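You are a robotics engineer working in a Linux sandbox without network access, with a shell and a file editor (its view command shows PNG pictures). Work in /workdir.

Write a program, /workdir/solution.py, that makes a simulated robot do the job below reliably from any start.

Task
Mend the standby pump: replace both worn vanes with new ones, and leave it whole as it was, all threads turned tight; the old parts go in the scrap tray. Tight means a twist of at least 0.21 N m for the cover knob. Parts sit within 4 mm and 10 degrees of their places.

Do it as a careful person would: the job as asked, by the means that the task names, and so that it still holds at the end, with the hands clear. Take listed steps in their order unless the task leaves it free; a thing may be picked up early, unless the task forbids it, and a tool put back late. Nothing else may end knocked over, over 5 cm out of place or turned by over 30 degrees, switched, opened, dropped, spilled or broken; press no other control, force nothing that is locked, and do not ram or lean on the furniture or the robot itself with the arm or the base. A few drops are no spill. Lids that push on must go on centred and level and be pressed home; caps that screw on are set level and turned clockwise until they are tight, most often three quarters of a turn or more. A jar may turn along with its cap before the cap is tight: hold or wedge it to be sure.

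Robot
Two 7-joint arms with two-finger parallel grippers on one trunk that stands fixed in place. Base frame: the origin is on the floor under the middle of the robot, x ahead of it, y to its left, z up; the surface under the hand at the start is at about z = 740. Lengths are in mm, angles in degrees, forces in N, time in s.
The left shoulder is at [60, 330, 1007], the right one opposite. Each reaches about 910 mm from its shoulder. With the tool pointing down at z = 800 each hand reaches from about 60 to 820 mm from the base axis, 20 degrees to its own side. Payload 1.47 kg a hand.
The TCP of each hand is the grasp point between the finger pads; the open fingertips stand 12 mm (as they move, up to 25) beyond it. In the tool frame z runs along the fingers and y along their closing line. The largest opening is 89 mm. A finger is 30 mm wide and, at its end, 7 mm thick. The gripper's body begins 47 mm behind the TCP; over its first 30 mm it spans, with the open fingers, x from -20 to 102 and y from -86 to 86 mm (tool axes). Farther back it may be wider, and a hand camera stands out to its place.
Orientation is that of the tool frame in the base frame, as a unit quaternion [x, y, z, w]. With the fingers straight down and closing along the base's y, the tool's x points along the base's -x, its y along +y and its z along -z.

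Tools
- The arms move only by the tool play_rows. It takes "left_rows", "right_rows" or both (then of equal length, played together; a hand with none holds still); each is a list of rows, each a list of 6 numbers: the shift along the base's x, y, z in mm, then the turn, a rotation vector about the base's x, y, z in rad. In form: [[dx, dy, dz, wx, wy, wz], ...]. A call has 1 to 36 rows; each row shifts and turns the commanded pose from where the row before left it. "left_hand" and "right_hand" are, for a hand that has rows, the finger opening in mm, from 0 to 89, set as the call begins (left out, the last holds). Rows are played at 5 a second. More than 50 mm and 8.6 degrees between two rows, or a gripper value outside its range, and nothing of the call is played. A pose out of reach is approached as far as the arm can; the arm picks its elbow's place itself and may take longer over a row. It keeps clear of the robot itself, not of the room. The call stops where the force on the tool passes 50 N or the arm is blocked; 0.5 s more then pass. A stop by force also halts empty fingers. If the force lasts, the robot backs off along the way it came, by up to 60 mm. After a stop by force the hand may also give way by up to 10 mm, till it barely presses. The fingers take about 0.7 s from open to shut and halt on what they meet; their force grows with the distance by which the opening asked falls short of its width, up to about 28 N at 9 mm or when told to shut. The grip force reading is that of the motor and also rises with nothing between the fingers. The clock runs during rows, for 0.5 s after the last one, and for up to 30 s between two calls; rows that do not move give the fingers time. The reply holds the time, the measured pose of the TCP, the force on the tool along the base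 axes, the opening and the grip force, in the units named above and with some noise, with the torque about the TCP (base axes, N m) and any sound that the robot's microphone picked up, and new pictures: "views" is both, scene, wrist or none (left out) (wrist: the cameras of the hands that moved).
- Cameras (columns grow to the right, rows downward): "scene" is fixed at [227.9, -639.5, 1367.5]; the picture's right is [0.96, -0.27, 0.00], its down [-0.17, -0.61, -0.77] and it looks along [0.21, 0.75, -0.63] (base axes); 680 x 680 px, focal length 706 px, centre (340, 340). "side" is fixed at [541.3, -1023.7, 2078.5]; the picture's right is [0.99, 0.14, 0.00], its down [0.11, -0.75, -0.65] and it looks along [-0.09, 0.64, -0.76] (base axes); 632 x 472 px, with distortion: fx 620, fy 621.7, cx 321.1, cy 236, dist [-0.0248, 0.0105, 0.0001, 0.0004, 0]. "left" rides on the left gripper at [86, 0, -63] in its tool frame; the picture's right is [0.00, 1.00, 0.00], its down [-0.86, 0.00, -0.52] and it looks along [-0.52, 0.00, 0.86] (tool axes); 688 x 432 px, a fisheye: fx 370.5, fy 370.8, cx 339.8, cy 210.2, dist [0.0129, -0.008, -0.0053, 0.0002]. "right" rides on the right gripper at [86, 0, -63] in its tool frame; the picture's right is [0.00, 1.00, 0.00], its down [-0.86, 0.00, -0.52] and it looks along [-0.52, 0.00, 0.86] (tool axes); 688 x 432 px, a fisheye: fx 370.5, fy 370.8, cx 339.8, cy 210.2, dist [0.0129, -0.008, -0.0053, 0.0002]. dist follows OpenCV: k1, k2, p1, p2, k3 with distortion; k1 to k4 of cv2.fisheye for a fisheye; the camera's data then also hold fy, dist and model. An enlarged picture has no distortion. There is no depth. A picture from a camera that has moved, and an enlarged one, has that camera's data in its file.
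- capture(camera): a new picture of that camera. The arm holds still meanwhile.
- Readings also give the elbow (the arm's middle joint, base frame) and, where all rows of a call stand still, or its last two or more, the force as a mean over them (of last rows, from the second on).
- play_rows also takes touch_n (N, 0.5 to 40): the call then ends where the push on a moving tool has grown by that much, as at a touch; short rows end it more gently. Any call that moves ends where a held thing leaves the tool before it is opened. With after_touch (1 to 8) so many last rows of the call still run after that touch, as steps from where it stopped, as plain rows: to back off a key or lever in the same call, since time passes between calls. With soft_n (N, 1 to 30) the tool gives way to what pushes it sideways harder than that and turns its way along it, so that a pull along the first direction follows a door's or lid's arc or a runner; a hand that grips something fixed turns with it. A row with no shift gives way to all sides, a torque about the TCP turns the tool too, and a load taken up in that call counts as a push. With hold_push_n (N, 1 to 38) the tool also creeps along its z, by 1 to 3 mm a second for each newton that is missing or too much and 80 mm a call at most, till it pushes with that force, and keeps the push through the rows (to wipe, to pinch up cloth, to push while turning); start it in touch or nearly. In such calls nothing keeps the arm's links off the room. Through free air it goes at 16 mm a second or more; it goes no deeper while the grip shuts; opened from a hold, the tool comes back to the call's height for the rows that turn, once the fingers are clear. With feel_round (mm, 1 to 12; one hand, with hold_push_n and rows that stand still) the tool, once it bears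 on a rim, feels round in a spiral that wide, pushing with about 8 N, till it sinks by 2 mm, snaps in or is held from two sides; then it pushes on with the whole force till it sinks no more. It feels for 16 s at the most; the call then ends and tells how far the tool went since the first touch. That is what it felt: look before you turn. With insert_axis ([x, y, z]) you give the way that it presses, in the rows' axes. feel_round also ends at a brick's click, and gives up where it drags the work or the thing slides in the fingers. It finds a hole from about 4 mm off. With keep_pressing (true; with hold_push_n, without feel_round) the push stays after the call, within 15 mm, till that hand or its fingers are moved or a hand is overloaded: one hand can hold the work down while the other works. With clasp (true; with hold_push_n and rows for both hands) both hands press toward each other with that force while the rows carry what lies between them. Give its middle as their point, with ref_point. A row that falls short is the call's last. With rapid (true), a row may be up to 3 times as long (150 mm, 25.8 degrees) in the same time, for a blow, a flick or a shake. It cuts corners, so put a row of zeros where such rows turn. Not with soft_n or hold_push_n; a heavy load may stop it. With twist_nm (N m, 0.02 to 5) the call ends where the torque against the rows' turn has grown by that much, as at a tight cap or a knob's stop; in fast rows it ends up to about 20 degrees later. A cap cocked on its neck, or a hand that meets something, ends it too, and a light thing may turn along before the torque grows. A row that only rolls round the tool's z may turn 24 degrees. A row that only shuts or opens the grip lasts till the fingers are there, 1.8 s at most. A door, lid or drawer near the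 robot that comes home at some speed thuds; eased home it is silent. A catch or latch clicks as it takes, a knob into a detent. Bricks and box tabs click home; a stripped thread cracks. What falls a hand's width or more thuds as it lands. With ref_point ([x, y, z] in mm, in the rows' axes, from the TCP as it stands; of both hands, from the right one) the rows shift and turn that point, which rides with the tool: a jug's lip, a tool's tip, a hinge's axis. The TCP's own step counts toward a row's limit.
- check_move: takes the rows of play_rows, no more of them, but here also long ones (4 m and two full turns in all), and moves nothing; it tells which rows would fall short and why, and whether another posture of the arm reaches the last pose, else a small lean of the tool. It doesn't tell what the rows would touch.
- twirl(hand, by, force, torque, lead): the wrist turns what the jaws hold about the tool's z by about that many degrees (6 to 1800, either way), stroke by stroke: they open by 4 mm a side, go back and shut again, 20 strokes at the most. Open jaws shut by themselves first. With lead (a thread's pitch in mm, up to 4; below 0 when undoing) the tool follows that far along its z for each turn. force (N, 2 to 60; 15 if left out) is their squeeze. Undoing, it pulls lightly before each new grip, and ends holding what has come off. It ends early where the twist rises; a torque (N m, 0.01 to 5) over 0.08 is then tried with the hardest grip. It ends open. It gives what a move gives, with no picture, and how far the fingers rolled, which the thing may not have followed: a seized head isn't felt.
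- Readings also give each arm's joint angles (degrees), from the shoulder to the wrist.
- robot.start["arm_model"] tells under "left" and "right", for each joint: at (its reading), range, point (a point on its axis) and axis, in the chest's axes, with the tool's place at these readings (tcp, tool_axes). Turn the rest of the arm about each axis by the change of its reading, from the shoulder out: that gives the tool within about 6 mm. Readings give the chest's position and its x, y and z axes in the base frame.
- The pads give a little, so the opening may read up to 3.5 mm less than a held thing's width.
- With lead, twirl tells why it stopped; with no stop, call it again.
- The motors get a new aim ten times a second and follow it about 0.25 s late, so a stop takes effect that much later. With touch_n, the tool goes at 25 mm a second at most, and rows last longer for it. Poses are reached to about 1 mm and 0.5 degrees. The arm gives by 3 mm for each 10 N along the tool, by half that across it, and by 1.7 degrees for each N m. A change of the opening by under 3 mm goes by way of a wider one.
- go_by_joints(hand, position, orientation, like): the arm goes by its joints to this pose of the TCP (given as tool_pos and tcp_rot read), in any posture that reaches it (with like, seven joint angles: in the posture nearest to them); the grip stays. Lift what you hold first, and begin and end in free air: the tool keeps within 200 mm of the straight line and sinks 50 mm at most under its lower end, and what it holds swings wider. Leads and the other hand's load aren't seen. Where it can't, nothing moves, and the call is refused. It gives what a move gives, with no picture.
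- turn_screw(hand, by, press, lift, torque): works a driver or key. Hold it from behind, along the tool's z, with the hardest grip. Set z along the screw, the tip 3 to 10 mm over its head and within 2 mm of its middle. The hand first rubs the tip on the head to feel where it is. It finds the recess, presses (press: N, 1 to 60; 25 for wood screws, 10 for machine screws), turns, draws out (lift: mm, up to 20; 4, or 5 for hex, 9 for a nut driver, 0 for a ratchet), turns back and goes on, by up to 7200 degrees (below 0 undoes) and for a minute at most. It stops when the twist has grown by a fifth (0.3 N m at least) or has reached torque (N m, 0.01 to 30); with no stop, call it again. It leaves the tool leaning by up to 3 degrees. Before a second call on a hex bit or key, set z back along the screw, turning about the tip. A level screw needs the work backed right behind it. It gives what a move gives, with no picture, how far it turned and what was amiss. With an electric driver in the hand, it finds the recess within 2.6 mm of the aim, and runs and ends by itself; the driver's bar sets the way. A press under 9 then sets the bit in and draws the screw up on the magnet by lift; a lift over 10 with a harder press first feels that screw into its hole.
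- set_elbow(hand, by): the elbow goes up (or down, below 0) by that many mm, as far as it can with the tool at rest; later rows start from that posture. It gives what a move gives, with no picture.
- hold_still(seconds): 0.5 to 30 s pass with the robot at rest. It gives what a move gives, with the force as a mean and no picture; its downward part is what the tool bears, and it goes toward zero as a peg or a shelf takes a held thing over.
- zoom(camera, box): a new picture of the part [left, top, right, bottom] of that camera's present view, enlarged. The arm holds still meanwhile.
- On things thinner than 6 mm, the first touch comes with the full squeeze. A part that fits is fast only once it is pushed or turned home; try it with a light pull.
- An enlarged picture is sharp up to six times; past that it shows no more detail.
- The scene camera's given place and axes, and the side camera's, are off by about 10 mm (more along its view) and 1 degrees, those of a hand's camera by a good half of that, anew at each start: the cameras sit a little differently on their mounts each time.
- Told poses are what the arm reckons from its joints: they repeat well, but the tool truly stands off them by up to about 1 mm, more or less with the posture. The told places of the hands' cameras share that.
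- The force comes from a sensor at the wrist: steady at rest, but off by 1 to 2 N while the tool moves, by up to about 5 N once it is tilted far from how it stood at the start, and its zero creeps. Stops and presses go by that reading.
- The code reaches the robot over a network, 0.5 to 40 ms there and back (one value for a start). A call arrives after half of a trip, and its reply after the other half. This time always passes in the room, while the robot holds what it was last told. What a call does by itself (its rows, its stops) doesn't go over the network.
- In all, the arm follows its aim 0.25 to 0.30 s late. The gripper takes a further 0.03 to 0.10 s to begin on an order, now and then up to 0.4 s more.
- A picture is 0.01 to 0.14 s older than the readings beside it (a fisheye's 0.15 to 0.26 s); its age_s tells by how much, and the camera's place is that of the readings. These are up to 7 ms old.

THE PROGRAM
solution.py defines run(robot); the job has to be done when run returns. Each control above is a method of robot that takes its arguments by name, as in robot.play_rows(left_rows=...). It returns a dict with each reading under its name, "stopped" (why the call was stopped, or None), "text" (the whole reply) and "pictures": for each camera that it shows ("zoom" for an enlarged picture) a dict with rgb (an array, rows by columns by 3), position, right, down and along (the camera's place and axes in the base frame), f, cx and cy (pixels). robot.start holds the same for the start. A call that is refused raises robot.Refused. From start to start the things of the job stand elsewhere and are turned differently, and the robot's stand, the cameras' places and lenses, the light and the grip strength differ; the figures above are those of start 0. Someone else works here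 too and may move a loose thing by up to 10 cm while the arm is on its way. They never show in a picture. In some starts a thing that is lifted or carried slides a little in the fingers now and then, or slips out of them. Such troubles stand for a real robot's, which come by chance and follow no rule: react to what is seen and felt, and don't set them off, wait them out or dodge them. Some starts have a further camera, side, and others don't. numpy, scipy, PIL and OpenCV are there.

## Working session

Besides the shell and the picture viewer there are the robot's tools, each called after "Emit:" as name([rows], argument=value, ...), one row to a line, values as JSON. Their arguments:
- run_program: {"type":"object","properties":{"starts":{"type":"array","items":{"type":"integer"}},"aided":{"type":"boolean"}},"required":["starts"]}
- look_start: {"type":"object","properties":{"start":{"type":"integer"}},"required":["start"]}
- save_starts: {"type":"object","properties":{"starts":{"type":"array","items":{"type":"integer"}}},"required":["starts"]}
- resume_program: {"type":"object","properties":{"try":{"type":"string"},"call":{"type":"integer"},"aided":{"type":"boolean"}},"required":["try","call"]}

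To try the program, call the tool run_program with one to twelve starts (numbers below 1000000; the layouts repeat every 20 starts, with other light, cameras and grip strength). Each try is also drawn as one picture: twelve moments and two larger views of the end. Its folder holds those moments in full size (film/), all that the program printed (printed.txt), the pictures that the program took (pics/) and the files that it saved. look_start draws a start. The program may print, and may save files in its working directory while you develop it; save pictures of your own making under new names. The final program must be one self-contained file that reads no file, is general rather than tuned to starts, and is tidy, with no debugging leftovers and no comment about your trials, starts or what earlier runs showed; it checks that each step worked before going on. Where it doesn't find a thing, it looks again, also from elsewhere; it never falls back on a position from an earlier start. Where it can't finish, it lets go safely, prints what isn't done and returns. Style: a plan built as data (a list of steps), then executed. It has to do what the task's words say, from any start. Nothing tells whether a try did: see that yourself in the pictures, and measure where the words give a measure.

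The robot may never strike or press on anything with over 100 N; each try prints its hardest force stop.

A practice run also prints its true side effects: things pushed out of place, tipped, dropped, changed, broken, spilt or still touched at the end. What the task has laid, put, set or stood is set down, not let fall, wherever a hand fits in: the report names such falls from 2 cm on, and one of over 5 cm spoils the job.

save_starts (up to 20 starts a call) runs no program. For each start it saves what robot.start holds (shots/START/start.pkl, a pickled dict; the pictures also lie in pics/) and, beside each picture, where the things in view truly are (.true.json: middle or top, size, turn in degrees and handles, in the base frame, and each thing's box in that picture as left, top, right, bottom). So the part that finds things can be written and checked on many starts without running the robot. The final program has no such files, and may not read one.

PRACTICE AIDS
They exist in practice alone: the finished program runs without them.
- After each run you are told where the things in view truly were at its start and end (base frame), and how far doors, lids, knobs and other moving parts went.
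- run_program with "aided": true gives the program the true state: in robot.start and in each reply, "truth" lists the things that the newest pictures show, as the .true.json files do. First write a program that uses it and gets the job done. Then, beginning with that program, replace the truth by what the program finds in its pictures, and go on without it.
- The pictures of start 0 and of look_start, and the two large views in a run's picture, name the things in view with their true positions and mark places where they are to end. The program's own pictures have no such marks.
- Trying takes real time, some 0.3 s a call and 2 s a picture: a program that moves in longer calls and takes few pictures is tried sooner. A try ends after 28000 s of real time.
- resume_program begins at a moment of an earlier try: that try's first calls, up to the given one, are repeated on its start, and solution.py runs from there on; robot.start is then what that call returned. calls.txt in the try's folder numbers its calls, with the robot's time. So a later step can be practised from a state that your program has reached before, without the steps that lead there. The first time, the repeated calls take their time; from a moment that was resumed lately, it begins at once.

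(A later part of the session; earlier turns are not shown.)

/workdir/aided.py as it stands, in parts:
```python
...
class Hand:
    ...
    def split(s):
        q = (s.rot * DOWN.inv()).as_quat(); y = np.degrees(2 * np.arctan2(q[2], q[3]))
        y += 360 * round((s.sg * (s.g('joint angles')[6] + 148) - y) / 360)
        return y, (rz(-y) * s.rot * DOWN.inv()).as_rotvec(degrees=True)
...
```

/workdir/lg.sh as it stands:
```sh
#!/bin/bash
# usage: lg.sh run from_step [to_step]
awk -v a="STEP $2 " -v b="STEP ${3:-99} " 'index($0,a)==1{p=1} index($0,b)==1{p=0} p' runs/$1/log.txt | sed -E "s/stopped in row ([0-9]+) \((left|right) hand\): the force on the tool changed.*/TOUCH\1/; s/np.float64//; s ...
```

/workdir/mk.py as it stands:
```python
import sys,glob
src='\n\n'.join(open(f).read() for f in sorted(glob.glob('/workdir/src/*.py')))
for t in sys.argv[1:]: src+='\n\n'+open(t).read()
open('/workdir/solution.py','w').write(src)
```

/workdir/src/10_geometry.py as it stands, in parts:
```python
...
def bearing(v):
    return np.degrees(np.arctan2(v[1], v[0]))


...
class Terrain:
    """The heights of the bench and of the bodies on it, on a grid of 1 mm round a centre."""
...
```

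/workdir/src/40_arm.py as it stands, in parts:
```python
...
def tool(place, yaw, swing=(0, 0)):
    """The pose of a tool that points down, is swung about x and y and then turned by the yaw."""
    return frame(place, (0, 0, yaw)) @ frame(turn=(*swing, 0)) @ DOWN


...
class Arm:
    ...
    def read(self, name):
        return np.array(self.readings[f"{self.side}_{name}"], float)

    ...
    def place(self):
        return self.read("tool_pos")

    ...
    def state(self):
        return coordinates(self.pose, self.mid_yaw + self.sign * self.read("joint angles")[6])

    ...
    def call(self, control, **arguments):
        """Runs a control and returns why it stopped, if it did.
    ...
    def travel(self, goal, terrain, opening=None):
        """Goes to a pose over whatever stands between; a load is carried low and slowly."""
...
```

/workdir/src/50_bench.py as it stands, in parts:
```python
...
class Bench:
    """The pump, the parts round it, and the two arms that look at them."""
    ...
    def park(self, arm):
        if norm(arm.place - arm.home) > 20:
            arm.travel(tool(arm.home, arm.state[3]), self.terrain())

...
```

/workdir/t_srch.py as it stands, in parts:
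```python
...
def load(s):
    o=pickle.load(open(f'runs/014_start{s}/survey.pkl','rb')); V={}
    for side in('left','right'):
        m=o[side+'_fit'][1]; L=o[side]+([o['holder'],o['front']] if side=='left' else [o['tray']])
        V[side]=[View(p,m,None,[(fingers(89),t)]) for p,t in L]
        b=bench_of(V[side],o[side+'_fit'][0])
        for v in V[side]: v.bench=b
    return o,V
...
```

View /workdir/start0/pics/000_scene.png

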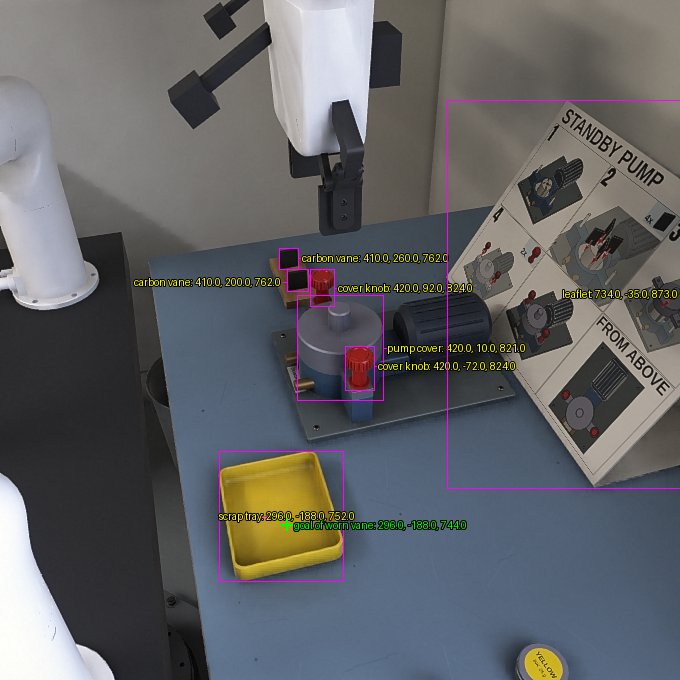

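```bash
cd /workdir && ls runs/018_start5 | head -30; W=200 ./lg.sh 018_start5 4 | head -120
```

```text
calls.txt
film
film.png
fit1.pkl
fit10.pkl
fit11.pkl
fit12.pkl
fit13.pkl
fit14.pkl
fit2.pkl
fit3.pkl
fit4.pkl
fit5.pkl
fit6.pkl
fit7.pkl
fit8.pkl
fit9.pkl
log.txt
pics
printed.txt
solution.py
state0.pkl
state1.pkl
state10.pkl
state11.pkl
state111.pkl
state2.pkl
state3.pkl
state4.pkl
state5.pkl
STEP 4 choose a place for the left knob call 68 real 193s
 #70 t126.7 10 l [445.4 124.3 976.8 40. -0.1 0.1] F[0. 0.2 -0.2] op88.7 
STEP 5 unscrew the left knob call 71 real 199s
 #72 t129.6 10 l [419.6 92.6 889.4 79.8 0.1 0.1] F[-0.1 0.3 -0.4] op47.6 {'left_hand': 48} 
 refit [7] KNOB_KIND sup 0.66 at [420. 92.6 824.1] tilt 0.3 yaw 0.7 | err [0. 0.6 0.1] true tilt 0 yaw -90.0
 #74 t131.1 3 l [420.5 92.9 889.4 79.8 0.1 0.1] F[0.1 0.2 -0.4] op47.6 
 #75 t133.8 11 l [419.9 93.2 853.2 79.8 0.1 0.1] F[-0.2 0.3 0.] op47.6 {'touch_n': 3} 
 #76 t134.9 3 l [420.3 92.5 853.2 79.8 0.1 0.1] F[0. 0.4 -0.1] op47.6 
 #77 t136.1 3 l [420.3 92.5 853.2 80.3 0.1 0.1] F[-0.1 0.5 -0.1] op47.6 
 #78 t188.6 twirl l [420.1 92.3 855.8 260.3 0.2 -0.6] F[-0.2 0.4 -0.3] op47.3 {'by': -720, 'lead': (-1.25), 'force': 25} fingers rolled: -720.0
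 #79 t194.2 25 l [420.3 92.7 856. 80.2 0.2 0.1] F[-0.1 0.3 -0.2] op47.3 
 #80 t195.3 3 l [420.2 92.7 856. 80.2 0.2 0.1] F[-0.1 0.1 -0.2] op47.3 
 #81 t247.6 twirl l [419.7 92. 858.4 260.8 0.3 -0.9] F[-0.3 0.4 -0.3] op47.3 {'by': -720, 'lead': (-1.25), 'force': 25} fingers rolled: -720.0
 #82 t253.2 25 l [419.8 92.1 858.6 80. 0.2 0.1] F[-0.1 0.3 -0.3] op47.3 
 #83 t254.3 3 l [419.8 92.1 858.6 80. 0.1 0.1] F[-0.1 0.1 -0.2] op47.3 
 #84 t304.8 twirl l [419.5 91.8 866.1 260.7 0.5 -0.4] F[-0.2 0.3 -0.5] op32.0 {'by': -720, 'lead': (-1.25), 'force': 25} it has come off its thread and is still held fingers rolled: -720.0
 #85 t307.1 8 l [419.9 91.7 892.2 260.8 0.5 -0.4] F[-0.2 0.4 -0.6] op32.0 {'touch_n': 12} 
STEP 6 set the left knob aside call 85 real 431s
 plan_move left knob 24x12 -> left w32 o47 c0 pick [419.9 91.7 892.2 260.8 0.5 -0.4] place [489. 161.2 792. 260. 0 0]
 #87 t310.6 13 l [489. 161.1 820.1 260.2 0.2 -0.1] F[0. 0.4 -0.8] op32.0 
 refit [8] KNOB_KIND sup 0.51 at [489.6 161.3 790.8] tilt 1.1 yaw -179.1 | err [0.6 0.3 0.8] true tilt 1 yaw -90.0
 #89 t311.9 3 l [489.1 161.2 820.1 260.2 0.1 -1.1] F[-0.2 0.3 -0.6] op32.0 
 #90 t314.8 14 l [488.7 161.3 792. 260.2 0.1 -1.1] F[-0.1 0.5 0.2] op32.0 {'touch_n': 3} TOUCH11
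 #91 t316.3 4 l [488.7 161.3 792. 260.2 0.1 -1.1] F[-0.1 0.3 -0.2] op47.3 {'left_hand': 47} 
 #92 t318.1 6 l [488.6 162.2 828.1 260.2 0.1 -1.1] F[-0.2 0.4 -0.1] op47.3 
 refit [9] KNOB_KIND sup 0.69 at [489.6 161.3 763.] tilt 0.4 yaw -179.0 | err [0.6 0.3 1.] true tilt 0 yaw -90.0
STEP 7 choose a place for the right knob call 93 real 447s
 #95 t322.0 15 l [372.6 -79.1 976.5 259.9 0. -0.3] F[-0.1 0.5 -0.5] op47.3 
STEP 8 unscrew the right knob call 96 real 454s
 #97 t328.6 28 l [421.2 -72.2 890.7 80.1 0.2 -0.1] F[-0.2 0.4 -0.2] op47.3 {'left_hand': 48} 
 refit [10] KNOB_KIND sup 0.62 at [420.7 -71.5 824.1] tilt 0.3 yaw 0.5 | err [0.7 0.5 0.1] true tilt 0 yaw -90.0
 #99 t330.0 3 l [420.8 -71.2 889.7 79.6 0.2 -0.1] F[-0.1 0.5 -0.2] op47.3 
 #100 t332.7 11 l [420.3 -71.4 853.8 79.6 0 0.3] F[0. 0.5 -0.2] op47.3 {'touch_n': 3} 
 #101 t333.9 3 l [421.8 -71.2 854. 80.1 0.2 -0.1] F[-0.1 0.5 -0.1] op47.3 
 #102 t335.1 3 l [422. -72.2 853.9 80.1 0.2 -0.1] F[-0.1 0.5 -0.2] op47.3 
 #103 t387.4 twirl l [420.6 -71.8 856. 259.9 0.3 -0.5] F[-0.1 0.5 -0.4] op47.3 {'by': -720, 'lead': (-1.25), 'force': 25} fingers rolled: -720.0
 #104 t393.0 25 l [423. -72.2 855.7 80.3 0.5 -0.1] F[0. 0.5 -0.3] op47.3 
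 #105 t394.1 3 l [421.8 -71.3 855.9 79.9 0 -0.4] F[-0.1 0.6 -0.2] op47.3 
 #106 t446.8 twirl l [420.4 -72.3 858.8 260. -0.1 -0.7] F[0.1 0.6 -0.2] op47.3 {'by': -720, 'lead': (-1.25), 'force': 25} fingers rolled: -720.0
 #107 t452.4 25 l [422.8 -72. 858.8 79.9 0.1 -0.2] F[0.2 0.6 -0.4] op47.3 
 #108 t453.5 3 l [422.8 -72.1 858.8 79.9 0.1 -0.2] F[0.3 0.6 -0.3] op47.3 
 #109 t504.1 twirl l [419.8 -71.6 866.1 259.9 0.3 -0.5] F[0.2 0.6 -0.8] op32.0 {'by': -720, 'lead': (-1.25), 'force': 25} it has come off its thread and is still held fingers rolled: -720.0
 #110 t506.4 8 l [420.4 -71.6 892.6 259.9 0.3 -0.5] F[0.2 0.7 -0.8] op32.0 {'touch_n': 12} 
STEP 9 set the right knob aside call 110 real 656s
 check_move: left hand would fall short: row 1 (row 1: joint 1, 7 at its end (1 is at the shoulder); short by 24.0 mm and 0.0 degrees; another posture of the arm r
 check_move: left hand would fall short: row 1 (row 1: joint 1 at its end (1 is at the shoulder); short by 19.0 mm and 4.0 degrees; another posture of the arm reac
 check_move: left hand would fall short: row 2 (row 2: joint 1 at its end (1 is at the shoulder); short by 29.0 mm and 8.0 degrees; another posture of the arm reac
 check_move: left hand would fall short: row 2 (row 2: joint 1 at its end (1 is at the shoulder); short by 30.0 mm and 13.0 degrees; another posture of the arm rea
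 check_move: left hand would fall short: row 3 (row 3: joint 1 at its end (1 is at the shoulder); short by 39.0 mm and 19.0 degrees; another posture of the arm rea
 check_move: left hand would fall short: row 1 (row 1: joint 1, 7 at its end (1 is at the shoulder); short by 75.0 mm and 17.0 degrees; another posture of the arm 
 check_move: left hand would fall short: row 3 (row 3: joint 1 at its end (1 is at the shoulder); short by 42.0 mm and 26.0 degrees; another posture of the arm rea
 check_move: left hand would fall short: row 4 (row 4: joint 1 at its end (1 is at the shoulder); short by 53.0 mm and 33.0 degrees; another posture of the arm rea
 check_move: left hand would fall short: row 4 (row 4: joint 1 at its end (1 is at the shoulder); short by 55.0 mm and 40.0 degrees; another posture of the arm rea
 check_move: left hand would fall short: row 5 (row 5: joint 1 at its end (1 is at the shoulder); short by 59.0 mm and 43.0 degrees; another posture of the arm rea
 check_move: left hand would fall short: row 5 (row 5: joint 1 at its end (1 is at the shoulder); short by 61.0 mm and 50.0 degrees; another posture of the arm rea
 plan_move right knob 24x12 -> NONE
 #123 t510.4 11 l [430.6 -15.9 976.5 260. 0.2 -0.1] F[0. 0.7 -0.7] op32.0 
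 plan_move right knob 1080x312 -> left w32 o47 c0 pick [430.6 -15.9 976.5 260. 0.2 -0.1] place [288.5 -71.9 792. 260. 0 0]
 #126 t515.9 22 l [289. -72.1 819.3 260.1 0.1 -0.6] F[0.2 0.8 -0.8] op32.0 
 refit [11] KNOB_KIND sup 0.56 at [289.5 -72.4 790.5] tilt 0.6 yaw -179.1 | err [0.5 -0.4 0.5] true tilt 0 yaw -89.0
 #128 t517.2 3 l [287.9 -71.3 819.3 260.1 0.3 -0.9] F[0. 0.7 -0.7] op32.0 
 #129 t520.0 14 l [288.3 -71.6 792.1 260.1 0.3 -0.9] F[0.4 0.7 0.2] op32.0 {'touch_n': 3} TOUCH11
 #130 t521.5 4 l [288.3 -71.6 792.1 260.1 -0.1 -1.1] F[0.2 0.9 -0.4] op47.3 {'left_hand': 47} 
 #131 t523.1 5 l [288.1 -70.3 828.1 260.1 0. -1.1] F[0.2 0.8 -0.4] op47.3 
 refit [12] KNOB_KIND sup 0.71 at [288.5 -71.7 763.2] tilt 0.3 yaw -178.9 | err [1.5 0.3 1.2] true tilt 0 yaw -89.0
STEP 10 choose a place for the cover call 132 real 687s
 #134 t526.2 11 l [285.5 64.2 976.6 260.2 0.1 -0.2] F[0.1 0.7 -0.6] op47.3 
STEP 11 set the cover aside call 135 real 693s
 plan_move cover 2x0 -> NONE
 #137 t529.2 7 l [430.9 66.9 976.5 260.2 0. -0.2] F[0.1 0.8 -0.5] op47.3 
 plan_move cover 1138x6 -> left w28 o43 c0 pick [420.9 10.3 856. 180.7 0. 0.] place [276.9 58.3 806. 180.7 0 0]
 #141 t533.3 15 l [420.2 9.6 891.2 180.6 0.1 -0.1] F[0.3 0.7 -0.5] op43.2 {'left_hand': 43} 
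 refit [13] COVER_KIND sup 0.67 at [420.5 9.8 821.4] tilt 0.3 yaw 0.8 | err [0.5 -0.2 0.4] true tilt 0 yaw -90.0
 #143 t534.8 3 l [421.1 9.9 892.4 180.6 0.1 -0.1] F[0.4 0.8 -0.5] op43.2 
 #144 t537.5 11 l [420.8 9.4 856.1 180.6 0.1 -0.1] F[0.3 0.7 -0.3] op43.2 {'touch_n': 3} 
 #145 t539.1 4 l [420.8 9.5 856.1 180.6 0.1 -0.1] F[-0.3 1.4 0.2] op27.9 {'left_hand': 0} 
 #146 t542.2 12 l [421. 9.2 906.3 180.6 0.1 -0.1] F[0.2 0.7 -4.8] op27.9 {'touch_n': 12} 
 #147 t546.4 17 l [276.8 58.4 834.4 180.6 0.1 -0.2] F[0.1 0.8 -5.] op27.5 
 refit [14] COVER_KIND sup 0.06 at [275.6 58.8 800.] tilt 1.2 yaw -0.5 | err [-7.4 0.8 0] true tilt 24 yaw -97.0
 #149 t547.6 3 l [277.6 57.7 834.7 180.6 -0.1 0.2] F[0. 0.9 -5.] op27.5 
 #150 t549.4 14 l [277.6 58.4 823.1 180.6 -0.1 0.2] F[0.2 0.8 -5.] op27.5 {'touch_n': 3} TOUCH6
 #151 t550.7 3 l [277.9 58.2 823.3 180.6 -0.1 0.2] F[0.2 1. -5.1] op27.5 {'touch_n': 12} 
TROUBLE something is in the way under the cover
 plan_move cover 2x0 -> NONE
 #153 t555.0 16 l [334.4 59.3 976.6 180.6 -0.1 0.2] F[0.3 1. -4.8] op27.5 
 plan_move cover 1136x0 -> NONE
 #156 t562.8 33 l [649.7 233. 1111.4 180.6 -0.1 0.2] F[0.4 0.9 -5.] op27.5 
 plan_move cover 1136x0 -> NONE
 #159 t569.9 30 l [339.6 209.7 977.1 180.7 0 -0.1] F[0.1 0.6 -4.9] op27.5 
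 plan_move cover 1136x0 -> NONE
 #162 t577.0 26 l [344.8 -159.6 976.1 180.6 0 -0.1] F[0.2 0.6 -5.1] op27.5 
 plan_move cover 1136x0 -> NONE
TROUBLE the cover lies where the fingers cannot get at it
 plan_move cover 2x0 -> NONE
 #165 t579.6 6 l [400.8 -158.6 976.6 180.6 0 -0.1] F[0.2 0.7 -5.2] op27.5 
 plan_move cover 1134x0 -> NONE
 #168 t588.0 36 l [648.3 232.3 1079.8 180.5 0. 0.1] F[0.1 0.5 -5.1] op27.5 
 #169 t589.4 4 l [647.5 232.3 1111.9 180.5 0. 0.2] F[0.1 0.4 -5.] op27.5 
 plan_move cover 1134x0 -> NONE
 #172 t596.5 30 l [340.5 208.5 977.5 180.5 0.1 -0.1] F[0.3 0.6 -5.2] op27.5 
 plan_move cover 1134x0 -> NONE
 #175 t603.0 26 l [345.7 -159.9 976.2 180.5 0.1 -0.1] F[0.2 0.5 -4.9] op27.5 
 plan_move cover 1134x0 -> NONE
TROUBLE the cover lies where the fingers cannot get at it
FAILED set the cover aside call 176
```

```bash
cd /workdir && python3 -c "
import pickle,json
s=pickle.load(open('shots/0/start.pkl','rb'))
print(s.keys())
for side in ('left','right'):
    m=s['arm_model'][side]
    print(side)
    if isinstance(m,dict):
        for k,v in m.items():
            if isinstance(v,list) and v and isinstance(v[0],dict):
                for j in v: print('  ',j)
            else: print('  ',k,v)
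"; W=200 ./lg.sh 020_start14 0 | grep -E "STEP| l .* J" | sed -E 's/F\[[^]]*\]//' | head -70
```

```text
dict_keys(['stopped', 'text', 'time', 'left_tool_pos', 'left_tcp_rot', 'left_ft_force', 'left_torque', 'left_opening', 'left_grip_force', 'left_joint angles', 'left_elbow', 'right_tool_pos', 'right_tcp_rot', 'right_ft_force', 'right_torque', 'right_opening', 'right_grip_force', 'right_joint angles', 'right_elbow', 'chest position', 'chest axes', 'pictures', 'arm_model'])
left
   at [39.07, -16.87, -14.48, 118.44, -4.27, 77.94, -153.89]
   range [[-175.0, 175.0], [-116.0, 118.0], [-175.0, 175.0], [-3.0, 181.0], [-175.0, 175.0], [-95.0, 178.0], [-175.0, 175.0]]
   point [[60.0, 330.0, 0.0], [60.0, 330.0, 0.0], [-6.0, 383.6, 280.4], [40.0, 363.1, 295.1], [357.9, 214.0, 299.3], [357.9, 214.0, 299.3], [426.2, 180.6, 202.3]]
   axis [[0.0, 0.0, -1.0], [0.6303, 0.7764, 0.0], [0.2253, -0.1829, -0.957], [0.4244, 0.9026, -0.0726], [-0.8785, 0.4299, 0.2086], [0.4396, 0.8982, 0.0003], [-0.0004, -0.0001, 1.0]]
   slides [False, False, False, False, False, False, False]
   tcp [426.3, 180.6, 52.5]
   tool_axes [[-1.0, -0.0006, -0.0004], [-0.0006, 1.0, 0.0001], [0.0004, 0.0001, -1.0]]
right
   at [57.59, -26.15, -20.22, 118.46, -8.79, 86.32, -140.17]
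   range [[-175.0, 175.0], [-116.0, 118.0], [-175.0, 175.0], [-3.0, 181.0], [-175.0, 175.0], [-95.0, 178.0], [-175.0, 175.0]]
   point [[60.0, -330.0, 0.0], [60.0, -330.0, 0.0], [-9.2, -439.0, 263.0], [29.8, -411.4, 284.7], [303.5, -198.2, 339.2], [303.5, -198.2, 339.2], [361.8, -149.5, 242.1]]
   axis [[0.0, 0.0, 1.0], [-0.8443, 0.5359, 0.0], [-0.2362, -0.3721, 0.8977], [-0.626, 0.7648, 0.1523], [0.7659, 0.6397, -0.0642], [-0.6411, 0.7675, -0.0001], [0.0, -0.0002, -1.0]]
   slides [False, False, False, False, False, False, False]
   tcp [361.8, -149.5, 92.3]
   tool_axes [[-1.0, -0.0007, 0.0], [-0.0007, 1.0, -0.0002], [0.0, -0.0002, -1.0]]
STEP 0 find the pump and calibrate the hand cameras on it call 0 real 0s
 #5 t4.0 14 l [279.4 470.2 1055.1 0. -0.1 -0.1]  op88.8 J[35 -64 -37 136 -33 101 -170] 
 #19 t34.0 22 l [410.2 -94.7 961.6 29.7 0 -0.1]  op88.8 J[59 16 -10 98 3 66 -102] 
 #21 t37.2 13 l [433. -15.6 952.3 80.4 0.1 35.1]  op88.8 J[46 1 -14 125 45 49 -97] 
 #23 t41.0 16 l [452.9 -129.2 1047.7 129.9 0.3 0]  op88.8 J[59 28 -14 67 6 86 -4] 
 #25 t43.9 12 l [421.6 -90.2 943.9 180. 0. 0]  op88.8 J[66 18 -19 99 6 64 45] 
 #27 t47.1 13 l [367. -143.1 957.1 224.9 -0.2 35.1]  op88.8 J[90 32 -28 83 -18 81 114] 
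 #29 t50.5 14 l [419.8 -41.7 968.1 270. 0. -11.9]  op88.8 J[75 4 -33 115 14 54 125] 
STEP 1 find the scrap tray call 30 real 75s
 #31 t65.7 21 l [279.5 469.6 1055.6 269.8 0.1 -0.1]  op88.8 J[39 -67 -38 135 -35 103 103] 
STEP 2 find the vane holder call 40 real 109s
 #43 t101.2 18 l [413.8 158.7 883.3 265.2 0. -8.]  op88.8 J[85 -20 -62 143 -14 45 119] 
 #46 t105.3 17 l [436.7 116.7 883.9 150.1 0.2 -8.3]  op88.8 J[133 -32 -95 122 -33 68 25] 
 #49 t109.3 17 l [388.2 115.3 883.1 35. -0.3 -8.]  op88.8 J[122 -53 -75 138 -62 76 -63] 
STEP 3 find the new vanes call 50 real 156s
 #55 t115.2 17 l [409.4 101.2 851.8 149.9 -0.1 -7.7]  op88.8 J[135 -35 -96 128 -38 63 32] 
 #58 t119.2 17 l [410.5 97.9 852.2 265. 0. -8.1]  op88.8 J[113 -9 -83 140 -3 37 118] 
 #64 t125.3 17 l [409.6 161.5 852.3 150. -0.1 -8.]  op88.8 J[120 -37 -88 133 -41 65 28] 
 #67 t129.3 17 l [412.1 161.3 852.3 35. -0.1 -8.]  op88.8 J[116 -57 -80 140 -69 74 -68] 
STEP 4 choose a place for the left knob call 68 real 184s
 #70 t132.3 10 l [448.4 24.7 977. 39.8 0 -0.4]  op88.8 J[146 -50 -82 106 -50 86 -67] 
STEP 7 choose a place for the right knob call 71 real 188s
```

```bash
cd /workdir && cat > x/post.py <<'EOF'
import time
np.set_printoptions(precision=1, suppress=True, linewidth=220)
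def run(robot):
    f=open('log.txt','w')
    b=Bench(robot); a=b.left; r=b.right
    T=Terrain(np.array([420,10,740.]),[])
    def J(t,arm=a): print(t, arm.state, np.round(arm.read('joint angles')).astype(int), arm.read('elbow'), arm.readings['time'], file=f, flush=True)
    b.park(r)
    def sweep(fix=None):
        for (x,y,z,yaw) in [(413,158,950,265),(436,116,950,150),(388,115,950,35),(409,101,950,150),(410,98,950,265),(409,161,950,150),(412,161,950,35),(448,24,977,40)]:
            a.travel(tool((x,y,z),yaw,(0,-8)),T); J('sw')
            if fix: fix()
    def up():
        t=time.time(); s=a.call('set_elbow',hand='left',by=200); J(f'  elbow {s} {time.time()-t:.1f}')
    def fresh():
        q=a.read('joint angles'); d=a.place[:2]-a.shoulder; j1=-a.sign*bearing(d)
        like=[j1,0,0,110,0,70,float(np.clip(a.sign*(a.state[3]-180)+j1,-170,170))]
        t=time.time(); s=a.call('go_by_joints',hand='left',position=a.place.tolist(),orientation=a.read('tcp_rot').tolist(),like=[float(v) for v in like]); J(f'  joints {np.round(like)} {s} {time.time()-t:.1f}')
        print(a.readings['text'].split('\n')[-1],file=f)
    sweep(); up(); fresh()
    sweep(up); 
    a.travel(tool((400,-250,950),150),T); J('far')
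    sweep(); fresh()
    a.travel(tool((400,-250,950),150),T); J('far')
    a.travel(tool((250,200,950),150),T); J('near'); fresh()
    a.travel(tool((400,-250,950),150),T); J('far')
EOF
python3 mk.py x/post.py
```

```text
(no output)
```

Emit:
run_program(starts=[0], aided=true)

```text
start 0: the program ran to its end; ended at 127 s after 42 calls; force stops 0; side effects: none; picture: runs/021_start0/film.png
truly, at the start (base frame, mm): pump cover middle [420.0, 10.0, 821.0], turned -90.0 degrees; carbon vane middle [410.0, 260.0, 762.0], turned 0.0 degrees; carbon vane middle [410.0, 200.0, 762.0], turned 0.0 degrees; cover knob middle [420.0, 92.0, 824.0], turned -90.0 degrees; cover knob middle [420.0, -72.0, 824.0], turned -90.0 degrees; scrap tray top [296.0, -188.0, 744.0], turned -91.0 degrees; scrap tray middle [296.0, -188.0, 752.0], turned -91.0 degrees; leaflet middle [734.0, -35.0, 873.0], turned -90.0 degrees; loupe middle [390.0, -425.0, 749.0], turned -90.0 degrees; tin middle [300.0, -420.0, 749.0], turned -115.0 degrees
truly, at the end (base frame, mm): pump cover middle [420.0, 10.0, 821.0], turned -90.0 degrees; carbon vane middle [410.0, 260.0, 762.0], turned 0.0 degrees; carbon vane middle [410.0, 200.0, 762.0], turned 0.0 degrees; cover knob middle [420.0, 92.0, 824.0], turned -90.0 degrees; cover knob middle [420.0, -72.0, 824.0], turned -90.0 degrees; scrap tray top [296.0, -188.0, 744.0], turned -91.0 degrees; scrap tray middle [296.0, -188.0, 752.0], turned -91.0 degrees; loupe middle [390.0, -425.0, 749.0], turned -90.0 degrees; tin middle [480.0, -415.0, 749.0], turned -81.0 degrees; tin middle [300.0, -420.0, 749.0], turned -115.0 degrees; leaflet middle [734.0, -35.0, 873.0], turned -90.0 degrees; purple ink can middle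 [800.0, -360.0, 786.0], turned -80.0 degrees
```

```bash
cd /workdir && cat runs/021_start0/log.txt
```

```text
sw [412.9 158.2 950.2 264.8  -0.1  -8. ] [ 10 -16  11 136  13  58  99] [  30.   325.1 1303. ] 12.3
sw [435.7 115.6 950.1 150.   -0.   -8.3] [ 19   0  11 118   0  70   0] [ 107.9  302.8 1300. ] 16.2
sw [387.2 114.2 950.2  34.8   0.   -7.9] [  28  -16    9  137   -6   56 -105] [  30.  337. 1303.] 20.1
sw [407.9 100.6 950.4 150.1  -0.2  -8. ] [ 18  -3  14 122   1  69   3] [  90.   306.1 1302.1] 24.1
sw [409.9  97.6 950.1 264.8  -0.2  -7.9] [ 12 -11  18 132  13  56 107] [  50.2  316.  1304.1] 28.0
sw [408.4 160.8 950.3 150.   -0.1  -7.7] [ 17  -9   9 128   1  68  -5] [  63.9  319.9 1303.9] 31.9
sw [411.2 160.8 950.2  34.8   0.1  -7.8] [  31  -17   -2  138   -9   56 -111] [  32.   349.1 1303. ] 35.9
sw [448.1  24.1 977.6  39.8  -0.1  -7.9] [ 36   3   6 112  -9  64 -94] [ 113.   285.  1295.9] 37.8
  elbow  1.6 [448.   24.2 977.7  39.8   0.   -8.1] [ 36   3   6 112  -9  64 -94] [ 113.   285.  1295.9] 38.6
  joints [  38.    0.    0.  110.    0.   70. -102.]  0.8 [448.1  24.2 977.7  39.8  -0.1  -7.9] [ 36   3   6 112  -9  64 -94] [ 113.   285.  1295.9] 39.4
chest axes: [[1.0, 0.0, 0.0], [0.0, 1.0, 0.0], [0.0, 0.0, 1.0]]
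sw [412.9 157.6 950.5 264.8   0.2  -8.1] [ 26 -16  -4 137   8  56 103] [  36.   346.1 1303. ] 46.1
  elbow  1.4 [412.9 157.6 950.5 264.7   0.2  -8.1] [ 26 -16  -4 137   8  56 103] [  36.9  346.1 1303.1] 46.9
sw [435.1 115.2 950.5 150.3   0.1  -8.1] [ 34   0  -4 118   0  70   0] [ 106.9  303.1 1300. ] 50.9
  elbow  0.9 [435.1 115.2 950.5 150.3   0.1  -8.1] [ 34   0  -4 118   0  70   0] [ 106.9  303.1 1300. ] 51.7
sw [387.4 115.4 950.6  34.8   0.   -8.1] [  44  -16   -7  137  -11   57 -102] [  43.3  355.  1303. ] 55.6
  elbow  0.8 [387.5 115.3 950.6  34.8   0.   -8.1] [  44  -16   -7  137  -11   57 -101] [  43.3  355.  1303. ] 56.4
sw [408.8 102.6 950.5 150.1   0.   -8.1] [ 34  -3  -1 122   0  69   3] [  92.   308.9 1301.9] 60.3
  elbow  1.5 [408.7 102.6 950.4 150.    0.   -8.1] [ 34  -3  -1 122   0  69   3] [  92.   308.9 1301.9] 61.2
sw [410.7  97.2 950.1 264.8  -0.1  -7.8] [ 26 -10   4 132  10  56 110] [  57.1  328.  1305. ] 65.1
  elbow  0.7 [410.7  97.2 950.1 264.8  -0.1  -7.8] [ 26 -10   4 132  10  56 110] [  57.1  328.  1305. ] 65.9
sw [408.4 160.3 950.4 149.9  -0.2  -8. ] [ 30  -8  -4 128  -1  69  -3] [  70.   327.9 1305. ] 69.8
  elbow  0.7 [408.4 160.2 950.4 149.9  -0.2  -8. ] [ 30  -8  -4 128  -1  69  -3] [  70.   327.9 1305. ] 70.7
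sw [411.8 161.  950.4  35.1   0.1  -8.2] [  43  -17  -13  138  -14   56 -107] [  39.9  364.  1302. ] 74.6
  elbow  1.6 [411.9 161.  950.5  35.2   0.   -8.2] [  43  -17  -13  138  -14   56 -107] [  41.1  364.  1302.2] 75.4
sw [447.7  23.1 976.3  40.    0.2  -8.1] [ 48   4  -6 112  -8  64 -95] [ 112.1  282.  1296.1] 77.3
  elbow  0.9 [447.8  23.4 976.4  40.    0.1  -8.1] [ 48   4  -6 112  -8  64 -95] [ 110.9  282.  1295.9] 78.1
far [ 399.4 -249.5  950.3  149.9   -0.1   -0. ] [ 66  46 -12  54   8  81  26] [ 171.  110. 1174.] 82.3
sw [412.7 158.2 950.4 265.2   0.3  -8. ] [ 58 -19 -34 137  -4  56 113] [  55.8  392.1 1297.8] 86.4
sw [435.3 116.7 950.2 149.9  -0.1  -8.1] [ 68   0 -39 118   0  70   0] [ 106.1  304.  1300. ] 90.3
sw [387.2 114.3 950.1  34.9  -0.   -8. ] [ 84 -22 -43 136 -26  61 -90] [  87.   405.  1294.2] 94.3
sw [408.  101.2 950.8 149.9   0.   -8. ] [ 70  -4 -36 122  -2  69   5] [  97.  318. 1302.] 98.2
sw [409.7  97.8 950.8 265.1   0.2  -7.8] [ 65 -13 -33 133   0  55 118] [  76.  363. 1302.] 102.2
sw [408.1 161.6 950.6 149.9   0.2  -7.8] [ 74 -12 -45 128  -9  69   4] [  88.   366.  1301.2] 106.1
sw [411.9 161.3 950.5  35.1   0.2  -8.1] [ 88 -28 -53 136 -34  64 -91] [  98.2  443.1 1279.8] 110.0
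sw [447.1  24.6 977.3  40.   -0.1  -7.6] [ 102    6  -62  112   -2   63 -100] [  94.   264.  1295.1] 111.9
  joints [  38.    0.    0.  110.    0.   70. -102.]  3.1 [447.4  25.1 977.4  40.2  -0.2  -7.6] [ 41   3   0 112  -8  64 -95] [ 111.   285.  1296.9] 114.0
chest axes: [[1.0, 0.0, 0.0], [0.0, 1.0, 0.0], [0.0, 0.0, 1.0]]
far [ 399.7 -249.7  949.7  149.7   -0.1    0.1] [62 45 -4 54  3 81 28] [ 180.1  116.  1176. ] 118.1
near [249.8 199.6 950.  149.7  -0.1   0.2] [ 49 -52 -12 160 -10  72  15] [ -62.9  489.3 1226. ] 121.8
  joints [ 34.   0.   0. 110.   0.  70.   4.]  1.0 [250.  200.  950.1 149.7  -0.1   0.1] [ 34 -51   0 160   0  72   4] [-102.1  440.  1230.9] 122.8
chest axes: [[1.0, 0.0, -0.0001], [0.0, 1.0, 0.0], [0.0001, 0.0, 1.0]]
far [ 399.9 -249.6  950.3  149.7   -0.     0.1] [ 52  46  16  54 -12  81  34] [ 202.1  128.2 1174.1] 126.6
```

```bash
cd /workdir && ls runs | tr '\n' ' '; grep -il -E "left the tool|slipped|DROP" runs/*/printed.txt runs/*/log.txt runs/*/calls.txt 2>/dev/null; for f in $(grep -il -E "left the tool|slipped|DROP" runs/*/printed.txt runs/*/calls.txt 2>/dev/null); do echo "== $f"; grep -i -n -B3 -A2 -E "left the tool|slipped|DROP" $f | cut -c1-260 | head -14; done
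```

```text
002_start0 003_start0 004_start0 005_start0 006_start0 007_start0 008_start0 009_start0 010_start1 010_start6 011_start1 011_start2 011_start21 011_start3 011_start4 011_start5 011_start6 011_start7 012_start0 013_start0 014_start11 014_start12 014_start14 014_start19 014_start2 014_start3 014_start4 014_start5 014_start6 014_start7 015_start0 016_start0 017_start0 018_start12 018_start2 018_start5 019_start0 020_start14 020_start2 021_start0 runs/010_start1/printed.txt
runs/010_start6/printed.txt
runs/011_start5/printed.txt
runs/011_start7/printed.txt
runs/018_start12/printed.txt
runs/018_start12/log.txt
== runs/010_start1/printed.txt
138-rel      t 533.5 l [398.5 260.  819.2] yaw 180.2 [-0.3  0.1] F [0.6, 0.0, 1.2] op 4.8 j7 21.4 
139-   HELD new1_off carbon in tool [11.4  0.2 26.2] yaw 180 tilt 0 [771.0, 815.0]
140-go       t 534.7 l [397.7 260.5 909.9] yaw 180.2 [-0.  -0.1] F [0.1, 0.4, 1.5] op 4.8 j7 26.4 
141:go       t 537.1 l [390.1  34.7 910.3] yaw 135.0 [-0.   0.1] F [-0.1, 0.2, 1.7] op 0.0 j7 -2.5 STOP stopped in row 7 (left hand): the held thing left the tool; the commanded pose is now the measured one
142-     >> heard: thud
143-go       t 538.2 l [389.8  35.3 875. ] yaw 135.0 [-0.   0.1] F [0.2, 0.4, 1.5] op 0.0 j7 -4.3 
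== runs/010_start6/printed.txt
66-rel      t 433.1 l [470.1 109.8 906.9] yaw 180.1 [-0.2 -0.2] F [0.3, 0.0, -4.6] op 28.1 j7 22.0 
67-   HELD cover_off pump cover in tool [ 0.  -0.1 34.9] yaw 90 tilt 0 [840.0, 903.0]
68-go       t 433.9 l [469.6 109.8 935.2] yaw 180.1 [0.1 0.6] F [0.1, 0.0, -0.1] op 19.7 j7 27.2 
69:go       t 435.0 l [488.6 149.3 935.3] yaw 180.6 [0.  0.5] F [0.8, 1.5, -0.5] op 0.0 j7 22.1 STOP stopped in row 3 (left hand): the held thing left the tool; the commanded pose is now the measured one
70-go       t 437.3 l [579.  336.5 829.5] yaw 179.5 [0.1 0. ] F [0.3, -0.1, -0.2] op 0.0 j7 -22.6 
71-   HELD cover_park pump cover in tool [-107.2  222.4  -31.1] yaw 90 tilt 0 [830.0, 892.0]
== runs/011_start5/printed.txt
1-lift t 14.5 [12.  -0.1 27. ] 0.0 0 op 4.8 
2:live t 18.6 [ 33.6 -66.3  97.3] 0.0 0 op 0.0 stopped in row 9 (left hand): the held thing left the tool; the comman
3:carry0 t 18.6 [ 33.6 -66.3  97.3] 0.0 0 op 0.0 stopped in row 9 (left hand): the held thing left the tool; the comman
4-lift t 32.0 [11.6 -0.2 27.7] 0.0 0 op 4.8 
5-live t 36.5 [11.3  0.3 27.3] 0.0 1 op 4.8 
== runs/011_start7/printed.txt
3-carry0 t 19.0 [11.4 -0.4 26.7] -1.0 0 op 4.8 
4-carry1 t 24.6 [11.7 -0.  26.9] 0.0 0 op 4.8 
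5-carry2 t 30.2 [11.1 -0.1 26.6] 0.0 0 op 4.8 
6:carry3 t 35.4 [ 42.5 -68.4  97.9] 0.0 0 op 0.0 stopped in row 10 (left hand): the held thing left the tool; the comma
7-lift t 49.1 [11.4 -0.3 27.2] 0.0 0 op 4.8 
8-live t 53.8 [11.6 -0.1 26.7] 0.0 0 op 4.8 
== runs/018_start12/printed.txt
1:trouble set the cover aside the cover slipped out of the left hand
2-trouble set the cover aside the left hand cannot get a view of [ 648.  129. 1032.]
3-trouble set the cover aside the right hand cannot get a view of [684.  13. 984.]
```

```bash
cd /workdir && sed -n 55,75p runs/010_start6/printed.txt | cut -c1-220; echo; cat runs/011_start5/printed.txt | cut -c1-150 | head -40; cat runs/011_start7/printed.txt | cut -c1-150 | head -30; grep -n "def run" -A60 runs/011_start5/solution.py | head -90
```

```text
   HELD knob1_park knob in tool [ 0.2  0.6 30.6] yaw 0 tilt 1 [761.0, 806.0]
rel      t 417.5 l [350.1 360.  793.3] yaw 149.9 [0.3 0.2] F [0.2, 0.3, 0.5] op 31.3 j7 6.9 STOP stopped in row 9 (left hand): the force on the tool changed by as much as was asked; the commanded pose now li
grip     t 419.2 l [350.1 360.1 793.3] yaw 149.9 [0.3 0.2] F [0.2, -0.1, -0.1] op 55.1 j7 6.9 
go       t 420.6 l [350.1 360.3 929.6] yaw 149.7 [-0.2  0.4] F [0.1, -0.3, -0.2] op 55.1 j7 1.7 
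go       t 422.7 l [471.  109.7 929.8] yaw 180.2 [-0.1 -0.7] F [0.3, 0.2, -0.3] op 49.9 j7 24.1 
go       t 423.9 l [469.4 110.4 884.9] yaw 180.1 [0.2 0.1] F [0.3, 0.0, -0.2] op 49.9 j7 18.6 
fine     t 424.8 l [469.9 109.3 885. ] yaw 179.5 [0.2 0.1] F [0.2, -0.2, -0.2] op 49.9 j7 18.0 
fine     t 425.8 l [470.4 110.  885. ] yaw 180.2 [-0.2 -0.2] F [0.1, 0.1, -0.1] op 49.9 j7 18.4 
rel      t 428.0 l [470.4 110.  856.2] yaw 180.1 [-0.2 -0.2] F [0.3, -0.2, -0.1] op 49.9 j7 14.7 
grip     t 429.7 l [470.2 110.1 856.1] yaw 180.1 [-0.1 -0.2] F [0.5, -0.2, -0.3] op 28.1 j7 14.6 
   HELD cover_grip cover in tool [-0.1  0.2 35.1] yaw 90 tilt 0 [790.0, 852.0]
rel      t 433.1 l [470.1 109.8 906.9] yaw 180.1 [-0.2 -0.2] F [0.3, 0.0, -4.6] op 28.1 j7 22.0 
   HELD cover_off pump cover in tool [ 0.  -0.1 34.9] yaw 90 tilt 0 [840.0, 903.0]
go       t 433.9 l [469.6 109.8 935.2] yaw 180.1 [0.1 0.6] F [0.1, 0.0, -0.1] op 19.7 j7 27.2 
go       t 435.0 l [488.6 149.3 935.3] yaw 180.6 [0.  0.5] F [0.8, 1.5, -0.5] op 0.0 j7 22.1 STOP stopped in row 3 (left hand): the held thing left the tool; the commanded pose is now the measured one
go       t 437.3 l [579.  336.5 829.5] yaw 179.5 [0.1 0. ] F [0.3, -0.1, -0.2] op 0.0 j7 -22.6 
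   HELD cover_park pump cover in tool [-107.2  222.4  -31.1] yaw 90 tilt 0 [830.0, 892.0]
LOST cover_park
   T pump cover [470.0, 115.0, 861.0] -90.0 0
   T carbon vane [487.0, 88.0, 795.0] -45.0 0
   T carbon vane [460.0, 360.0, 762.0] 0.0 0

lift t 14.5 [12.  -0.1 27. ] 0.0 0 op 4.8 
live t 18.6 [ 33.6 -66.3  97.3] 0.0 0 op 0.0 stopped in row 9 (left hand): the held thing left the tool; the comman
carry0 t 18.6 [ 33.6 -66.3  97.3] 0.0 0 op 0.0 stopped in row 9 (left hand): the held thing left the tool; the comman
lift t 32.0 [11.6 -0.2 27.7] 0.0 0 op 4.8 
live t 36.5 [11.3  0.3 27.3] 0.0 1 op 4.8 
carry0 t 36.5 [11.3  0.3 27.3] 0.0 1 op 4.8 
carry1 t 41.8 [10.9  0.5 27.4] 0.0 1 op 4.8 
carry2 t 47.2 [11.1  0.6 26.6] 0.0 0 op 4.8 
carry3 t 52.8 [11.4  0.9 26.5] 0.0 1 op 4.8 
lift t 14.4 [11.9 -0.6 26.2] 0.0 0 op 4.8 
live t 19.0 [11.4 -0.4 26.7] -1.0 0 op 4.8 
carry0 t 19.0 [11.4 -0.4 26.7] -1.0 0 op 4.8 
carry1 t 24.6 [11.7 -0.  26.9] 0.0 0 op 4.8 
carry2 t 30.2 [11.1 -0.1 26.6] 0.0 0 op 4.8 
carry3 t 35.4 [ 42.5 -68.4  97.9] 0.0 0 op 0.0 stopped in row 10 (left hand): the held thing left the tool; the comma
lift t 49.1 [11.4 -0.3 27.2] 0.0 0 op 4.8 
live t 53.8 [11.6 -0.1 26.7] 0.0 0 op 4.8 
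carry0 t 53.8 [11.6 -0.1 26.7] 0.0 0 op 4.8 
carry1 t 59.2 [12.2 -0.2 27. ] 0.0 1 op 4.8 
carry2 t 64.8 [11.7  0.4 26.6] 0.0 1 op 4.8 
carry3 t 70.0 [12.1  0.1 26.9] 0.0 0 op 4.8 
45:def run(robot):
46-    sh = {'st': robot.start}; L = Hand(robot, 'left', sh); Z = np.array([0, 0, 1.])
47-    tr = [t for t in robot.start['truth'] if 'centre' in t]
48-    vs = sorted({tuple(t['centre']) for t in tr if 'carbon' in t['name']})
49-    def rep(tag, live):
50-        r = sh['st'] if live else robot.capture(camera='left')
51-        c = [t for t in r.get('truth', []) if 'carbon' in t['name']]
52-        if not c: return print(tag, 'none')
53-        t = min(c, key=lambda t: np.linalg.norm(np.array(t['centre']) - L.pos))
54-        print(tag, 't', sh['st']['time'], L.rot.inv().apply(np.array(t['centre']) - L.pos), t['yaw'], t['tilt'], 'op', L.g('opening'), (sh['st']['stopped'] or '')[:70])
55-    for V in vs:
56-        V = np.array(V) * [1, 1, 0]; g = V + [-12, 0, 0]
57-        L.go(g + 950 * Z, 180, op=18); L.fine(g + 820 * Z, 180); L.rel([0, 0, -31], 8, touch_n=4); L.grip(0); L.rel([0, 0, 30], 8); rep('lift', False)
58-        for i in range(4):
59-            L.go(g + [100, 0, 860], 150, step=20); L.go(g + [-100, 0, 860], 180, step=20); rep('live', True) if i == 0 else 0; rep(f'carry{i}', False)
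60-            if L.g('opening') < 2: break
61-        else:
62-            L.go(g + [-100, 0, 800]); L.rel([0, 0, -20], 8, touch_n=3)
63-        L.grip(30); L.rel([0, 0, 100], 4)
```

```bash
cd /workdir && cp -r src src_bak1 && cat dv.py && python3 - <<'EOF'
import pickle
d=pickle.load(open('/workdir/runs/014_start2/survey.pkl','rb'))
print(type(d), d.keys() if isinstance(d,dict) else len(d))
EOF
sed -n 1,40p t_srch.py
```

```text
import glob,pickle,sys
from PIL import Image
def use(*pats):
    g={}
    for p in pats:
        for f in sorted(glob.glob(f'/workdir/src/{p}*.py')): exec(compile(open(f).read(),f,'exec'),g)
    return g
def tile(ims,n,path='v/o.png',scale=1):
    import numpy as np,cv2
    h=max(i.shape[0] for i in ims); w=max(i.shape[1] for i in ims)
    M=np.zeros((h*((len(ims)+n-1)//n),w*n,3),np.uint8)
    for k,i in enumerate(ims): M[k//n*h:k//n*h+i.shape[0],k%n*w:k%n*w+i.shape[1]]=np.clip(i,0,255)
    if scale!=1: M=cv2.resize(M,None,fx=scale,fy=scale,interpolation=cv2.INTER_AREA)
    Image.fromarray(M).save(path)
<class 'dict'> dict_keys(['truth', 'right', 'right_fit', 'tray', 'left', 'left_fit', 'holder', 'front'])
from dv import *
g=use('00','10','2','30'); globals().update(g)
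import time
np.set_printoptions(precision=2,suppress=True,linewidth=200)
def draw(v,solids,pose,blockers=(),z=2,crop=None,im=None,col=(0,255,0)):
    if im is None: im=cv2.resize((255*(v.picture['rgb']/255.)**.7).astype(np.uint8),None,fx=z,fy=z,interpolation=cv2.INTER_CUBIC)
    _,px,_=outline(v,solids,pose,blockers,True)
    for u in (px+.5)*z-.5: cv2.circle(im,(int(round(u[0]*16)),int(round(u[1]*16))),10,col,-1,cv2.LINE_AA,4)
    if crop:
        c=(v.project(carry(pose,solids[0].corners.mean(0)))*z).astype(int); lo=np.clip(c-crop,0,np.array(im.shape[1::-1])-2*crop).clip(0); im=im[lo[1]:lo[1]+2*crop,lo[0]:lo[0]+2*crop]
    return im
def bench_of(views,pump):
    ring=carry(pump,[r*d for r in(140,180,220) for d in ROUND])
    return np.median(np.vstack([sample(v.rgb,v.project(ring[v.sees(ring,[(PUMP,pump)])])) for v in views]),0)
def load(s):
    o=pickle.load(open(f'runs/014_start{s}/survey.pkl','rb')); V={}
    for side in('left','right'):
        m=o[side+'_fit'][1]; L=o[side]+([o['holder'],o['front']] if side=='left' else [o['tray']])
        V[side]=[View(p,m,None,[(fingers(89),t)]) for p,t in L]
        b=bench_of(V[side],o[side+'_fit'][0])
        for v in V[side]: v.bench=b
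    return o,V
if __name__=='__main__':
  for s in [2,3,4,5,6,7,11,12,14,19]:
    o,V=load(s); tr=[t for t in o['truth'] if t['name']=='scrap tray'][0]; P0=[t for t in o['truth'] if t['name']=='pump cover'][0]['centre']
    for side,kind in(('left',HOLDER_KIND),('right',TRAY_KIND)):
        views=V[side][:6]; P=o[side+'_fit'][0]
        for v in views: v.mount=np.eye(4)
        knobs=[Piece(KNOB,frame(np.array(p)+EAR_TOP*UP),RED) for p in STUD_PLACES]; cover=[Piece(COVER,frame(RIM*UP),VIOLET)]
        f=fit_edges(views,knobs,frame((8,-8,0))@P,[12,12,10,.01,.01,3],(20,12,7,4,2.5),mount_spreads=[7,7,15,1,1,1])
        f=fit_edges(views,knobs+cover,f.pose,[10,10,10,.01,.01,3],(2.5,1.5,1),mount_spreads=[6,6,6,1,1,1]); P=f.pose
        bodies=[(PUMP,P)]+[(p.solids,P@p.pose) for p in knobs+cover]; T=Terrain(place_of(P),bodies); t=time.time()
        r=search(kind,views,bodies,T,place_of(P),400)
        want=np.array(P0)+(-10,220,0) if side=='left' else tr.get('top',tr.get('centre'))
        print(s,side[0],place_of(P)-[*P0[:2],740],'%.2f %.2f'%(turn_of(P)[2],f.support),'|',r.pose is not None and (place_of(r.pose)-[*want[:2],740],round((turn_of(r.pose)[2]-(0 if side=='left' else tr['yaw'])+90)%180-90,1)),'%.2f %.1fs'%(r.support,time.time()-t))
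```

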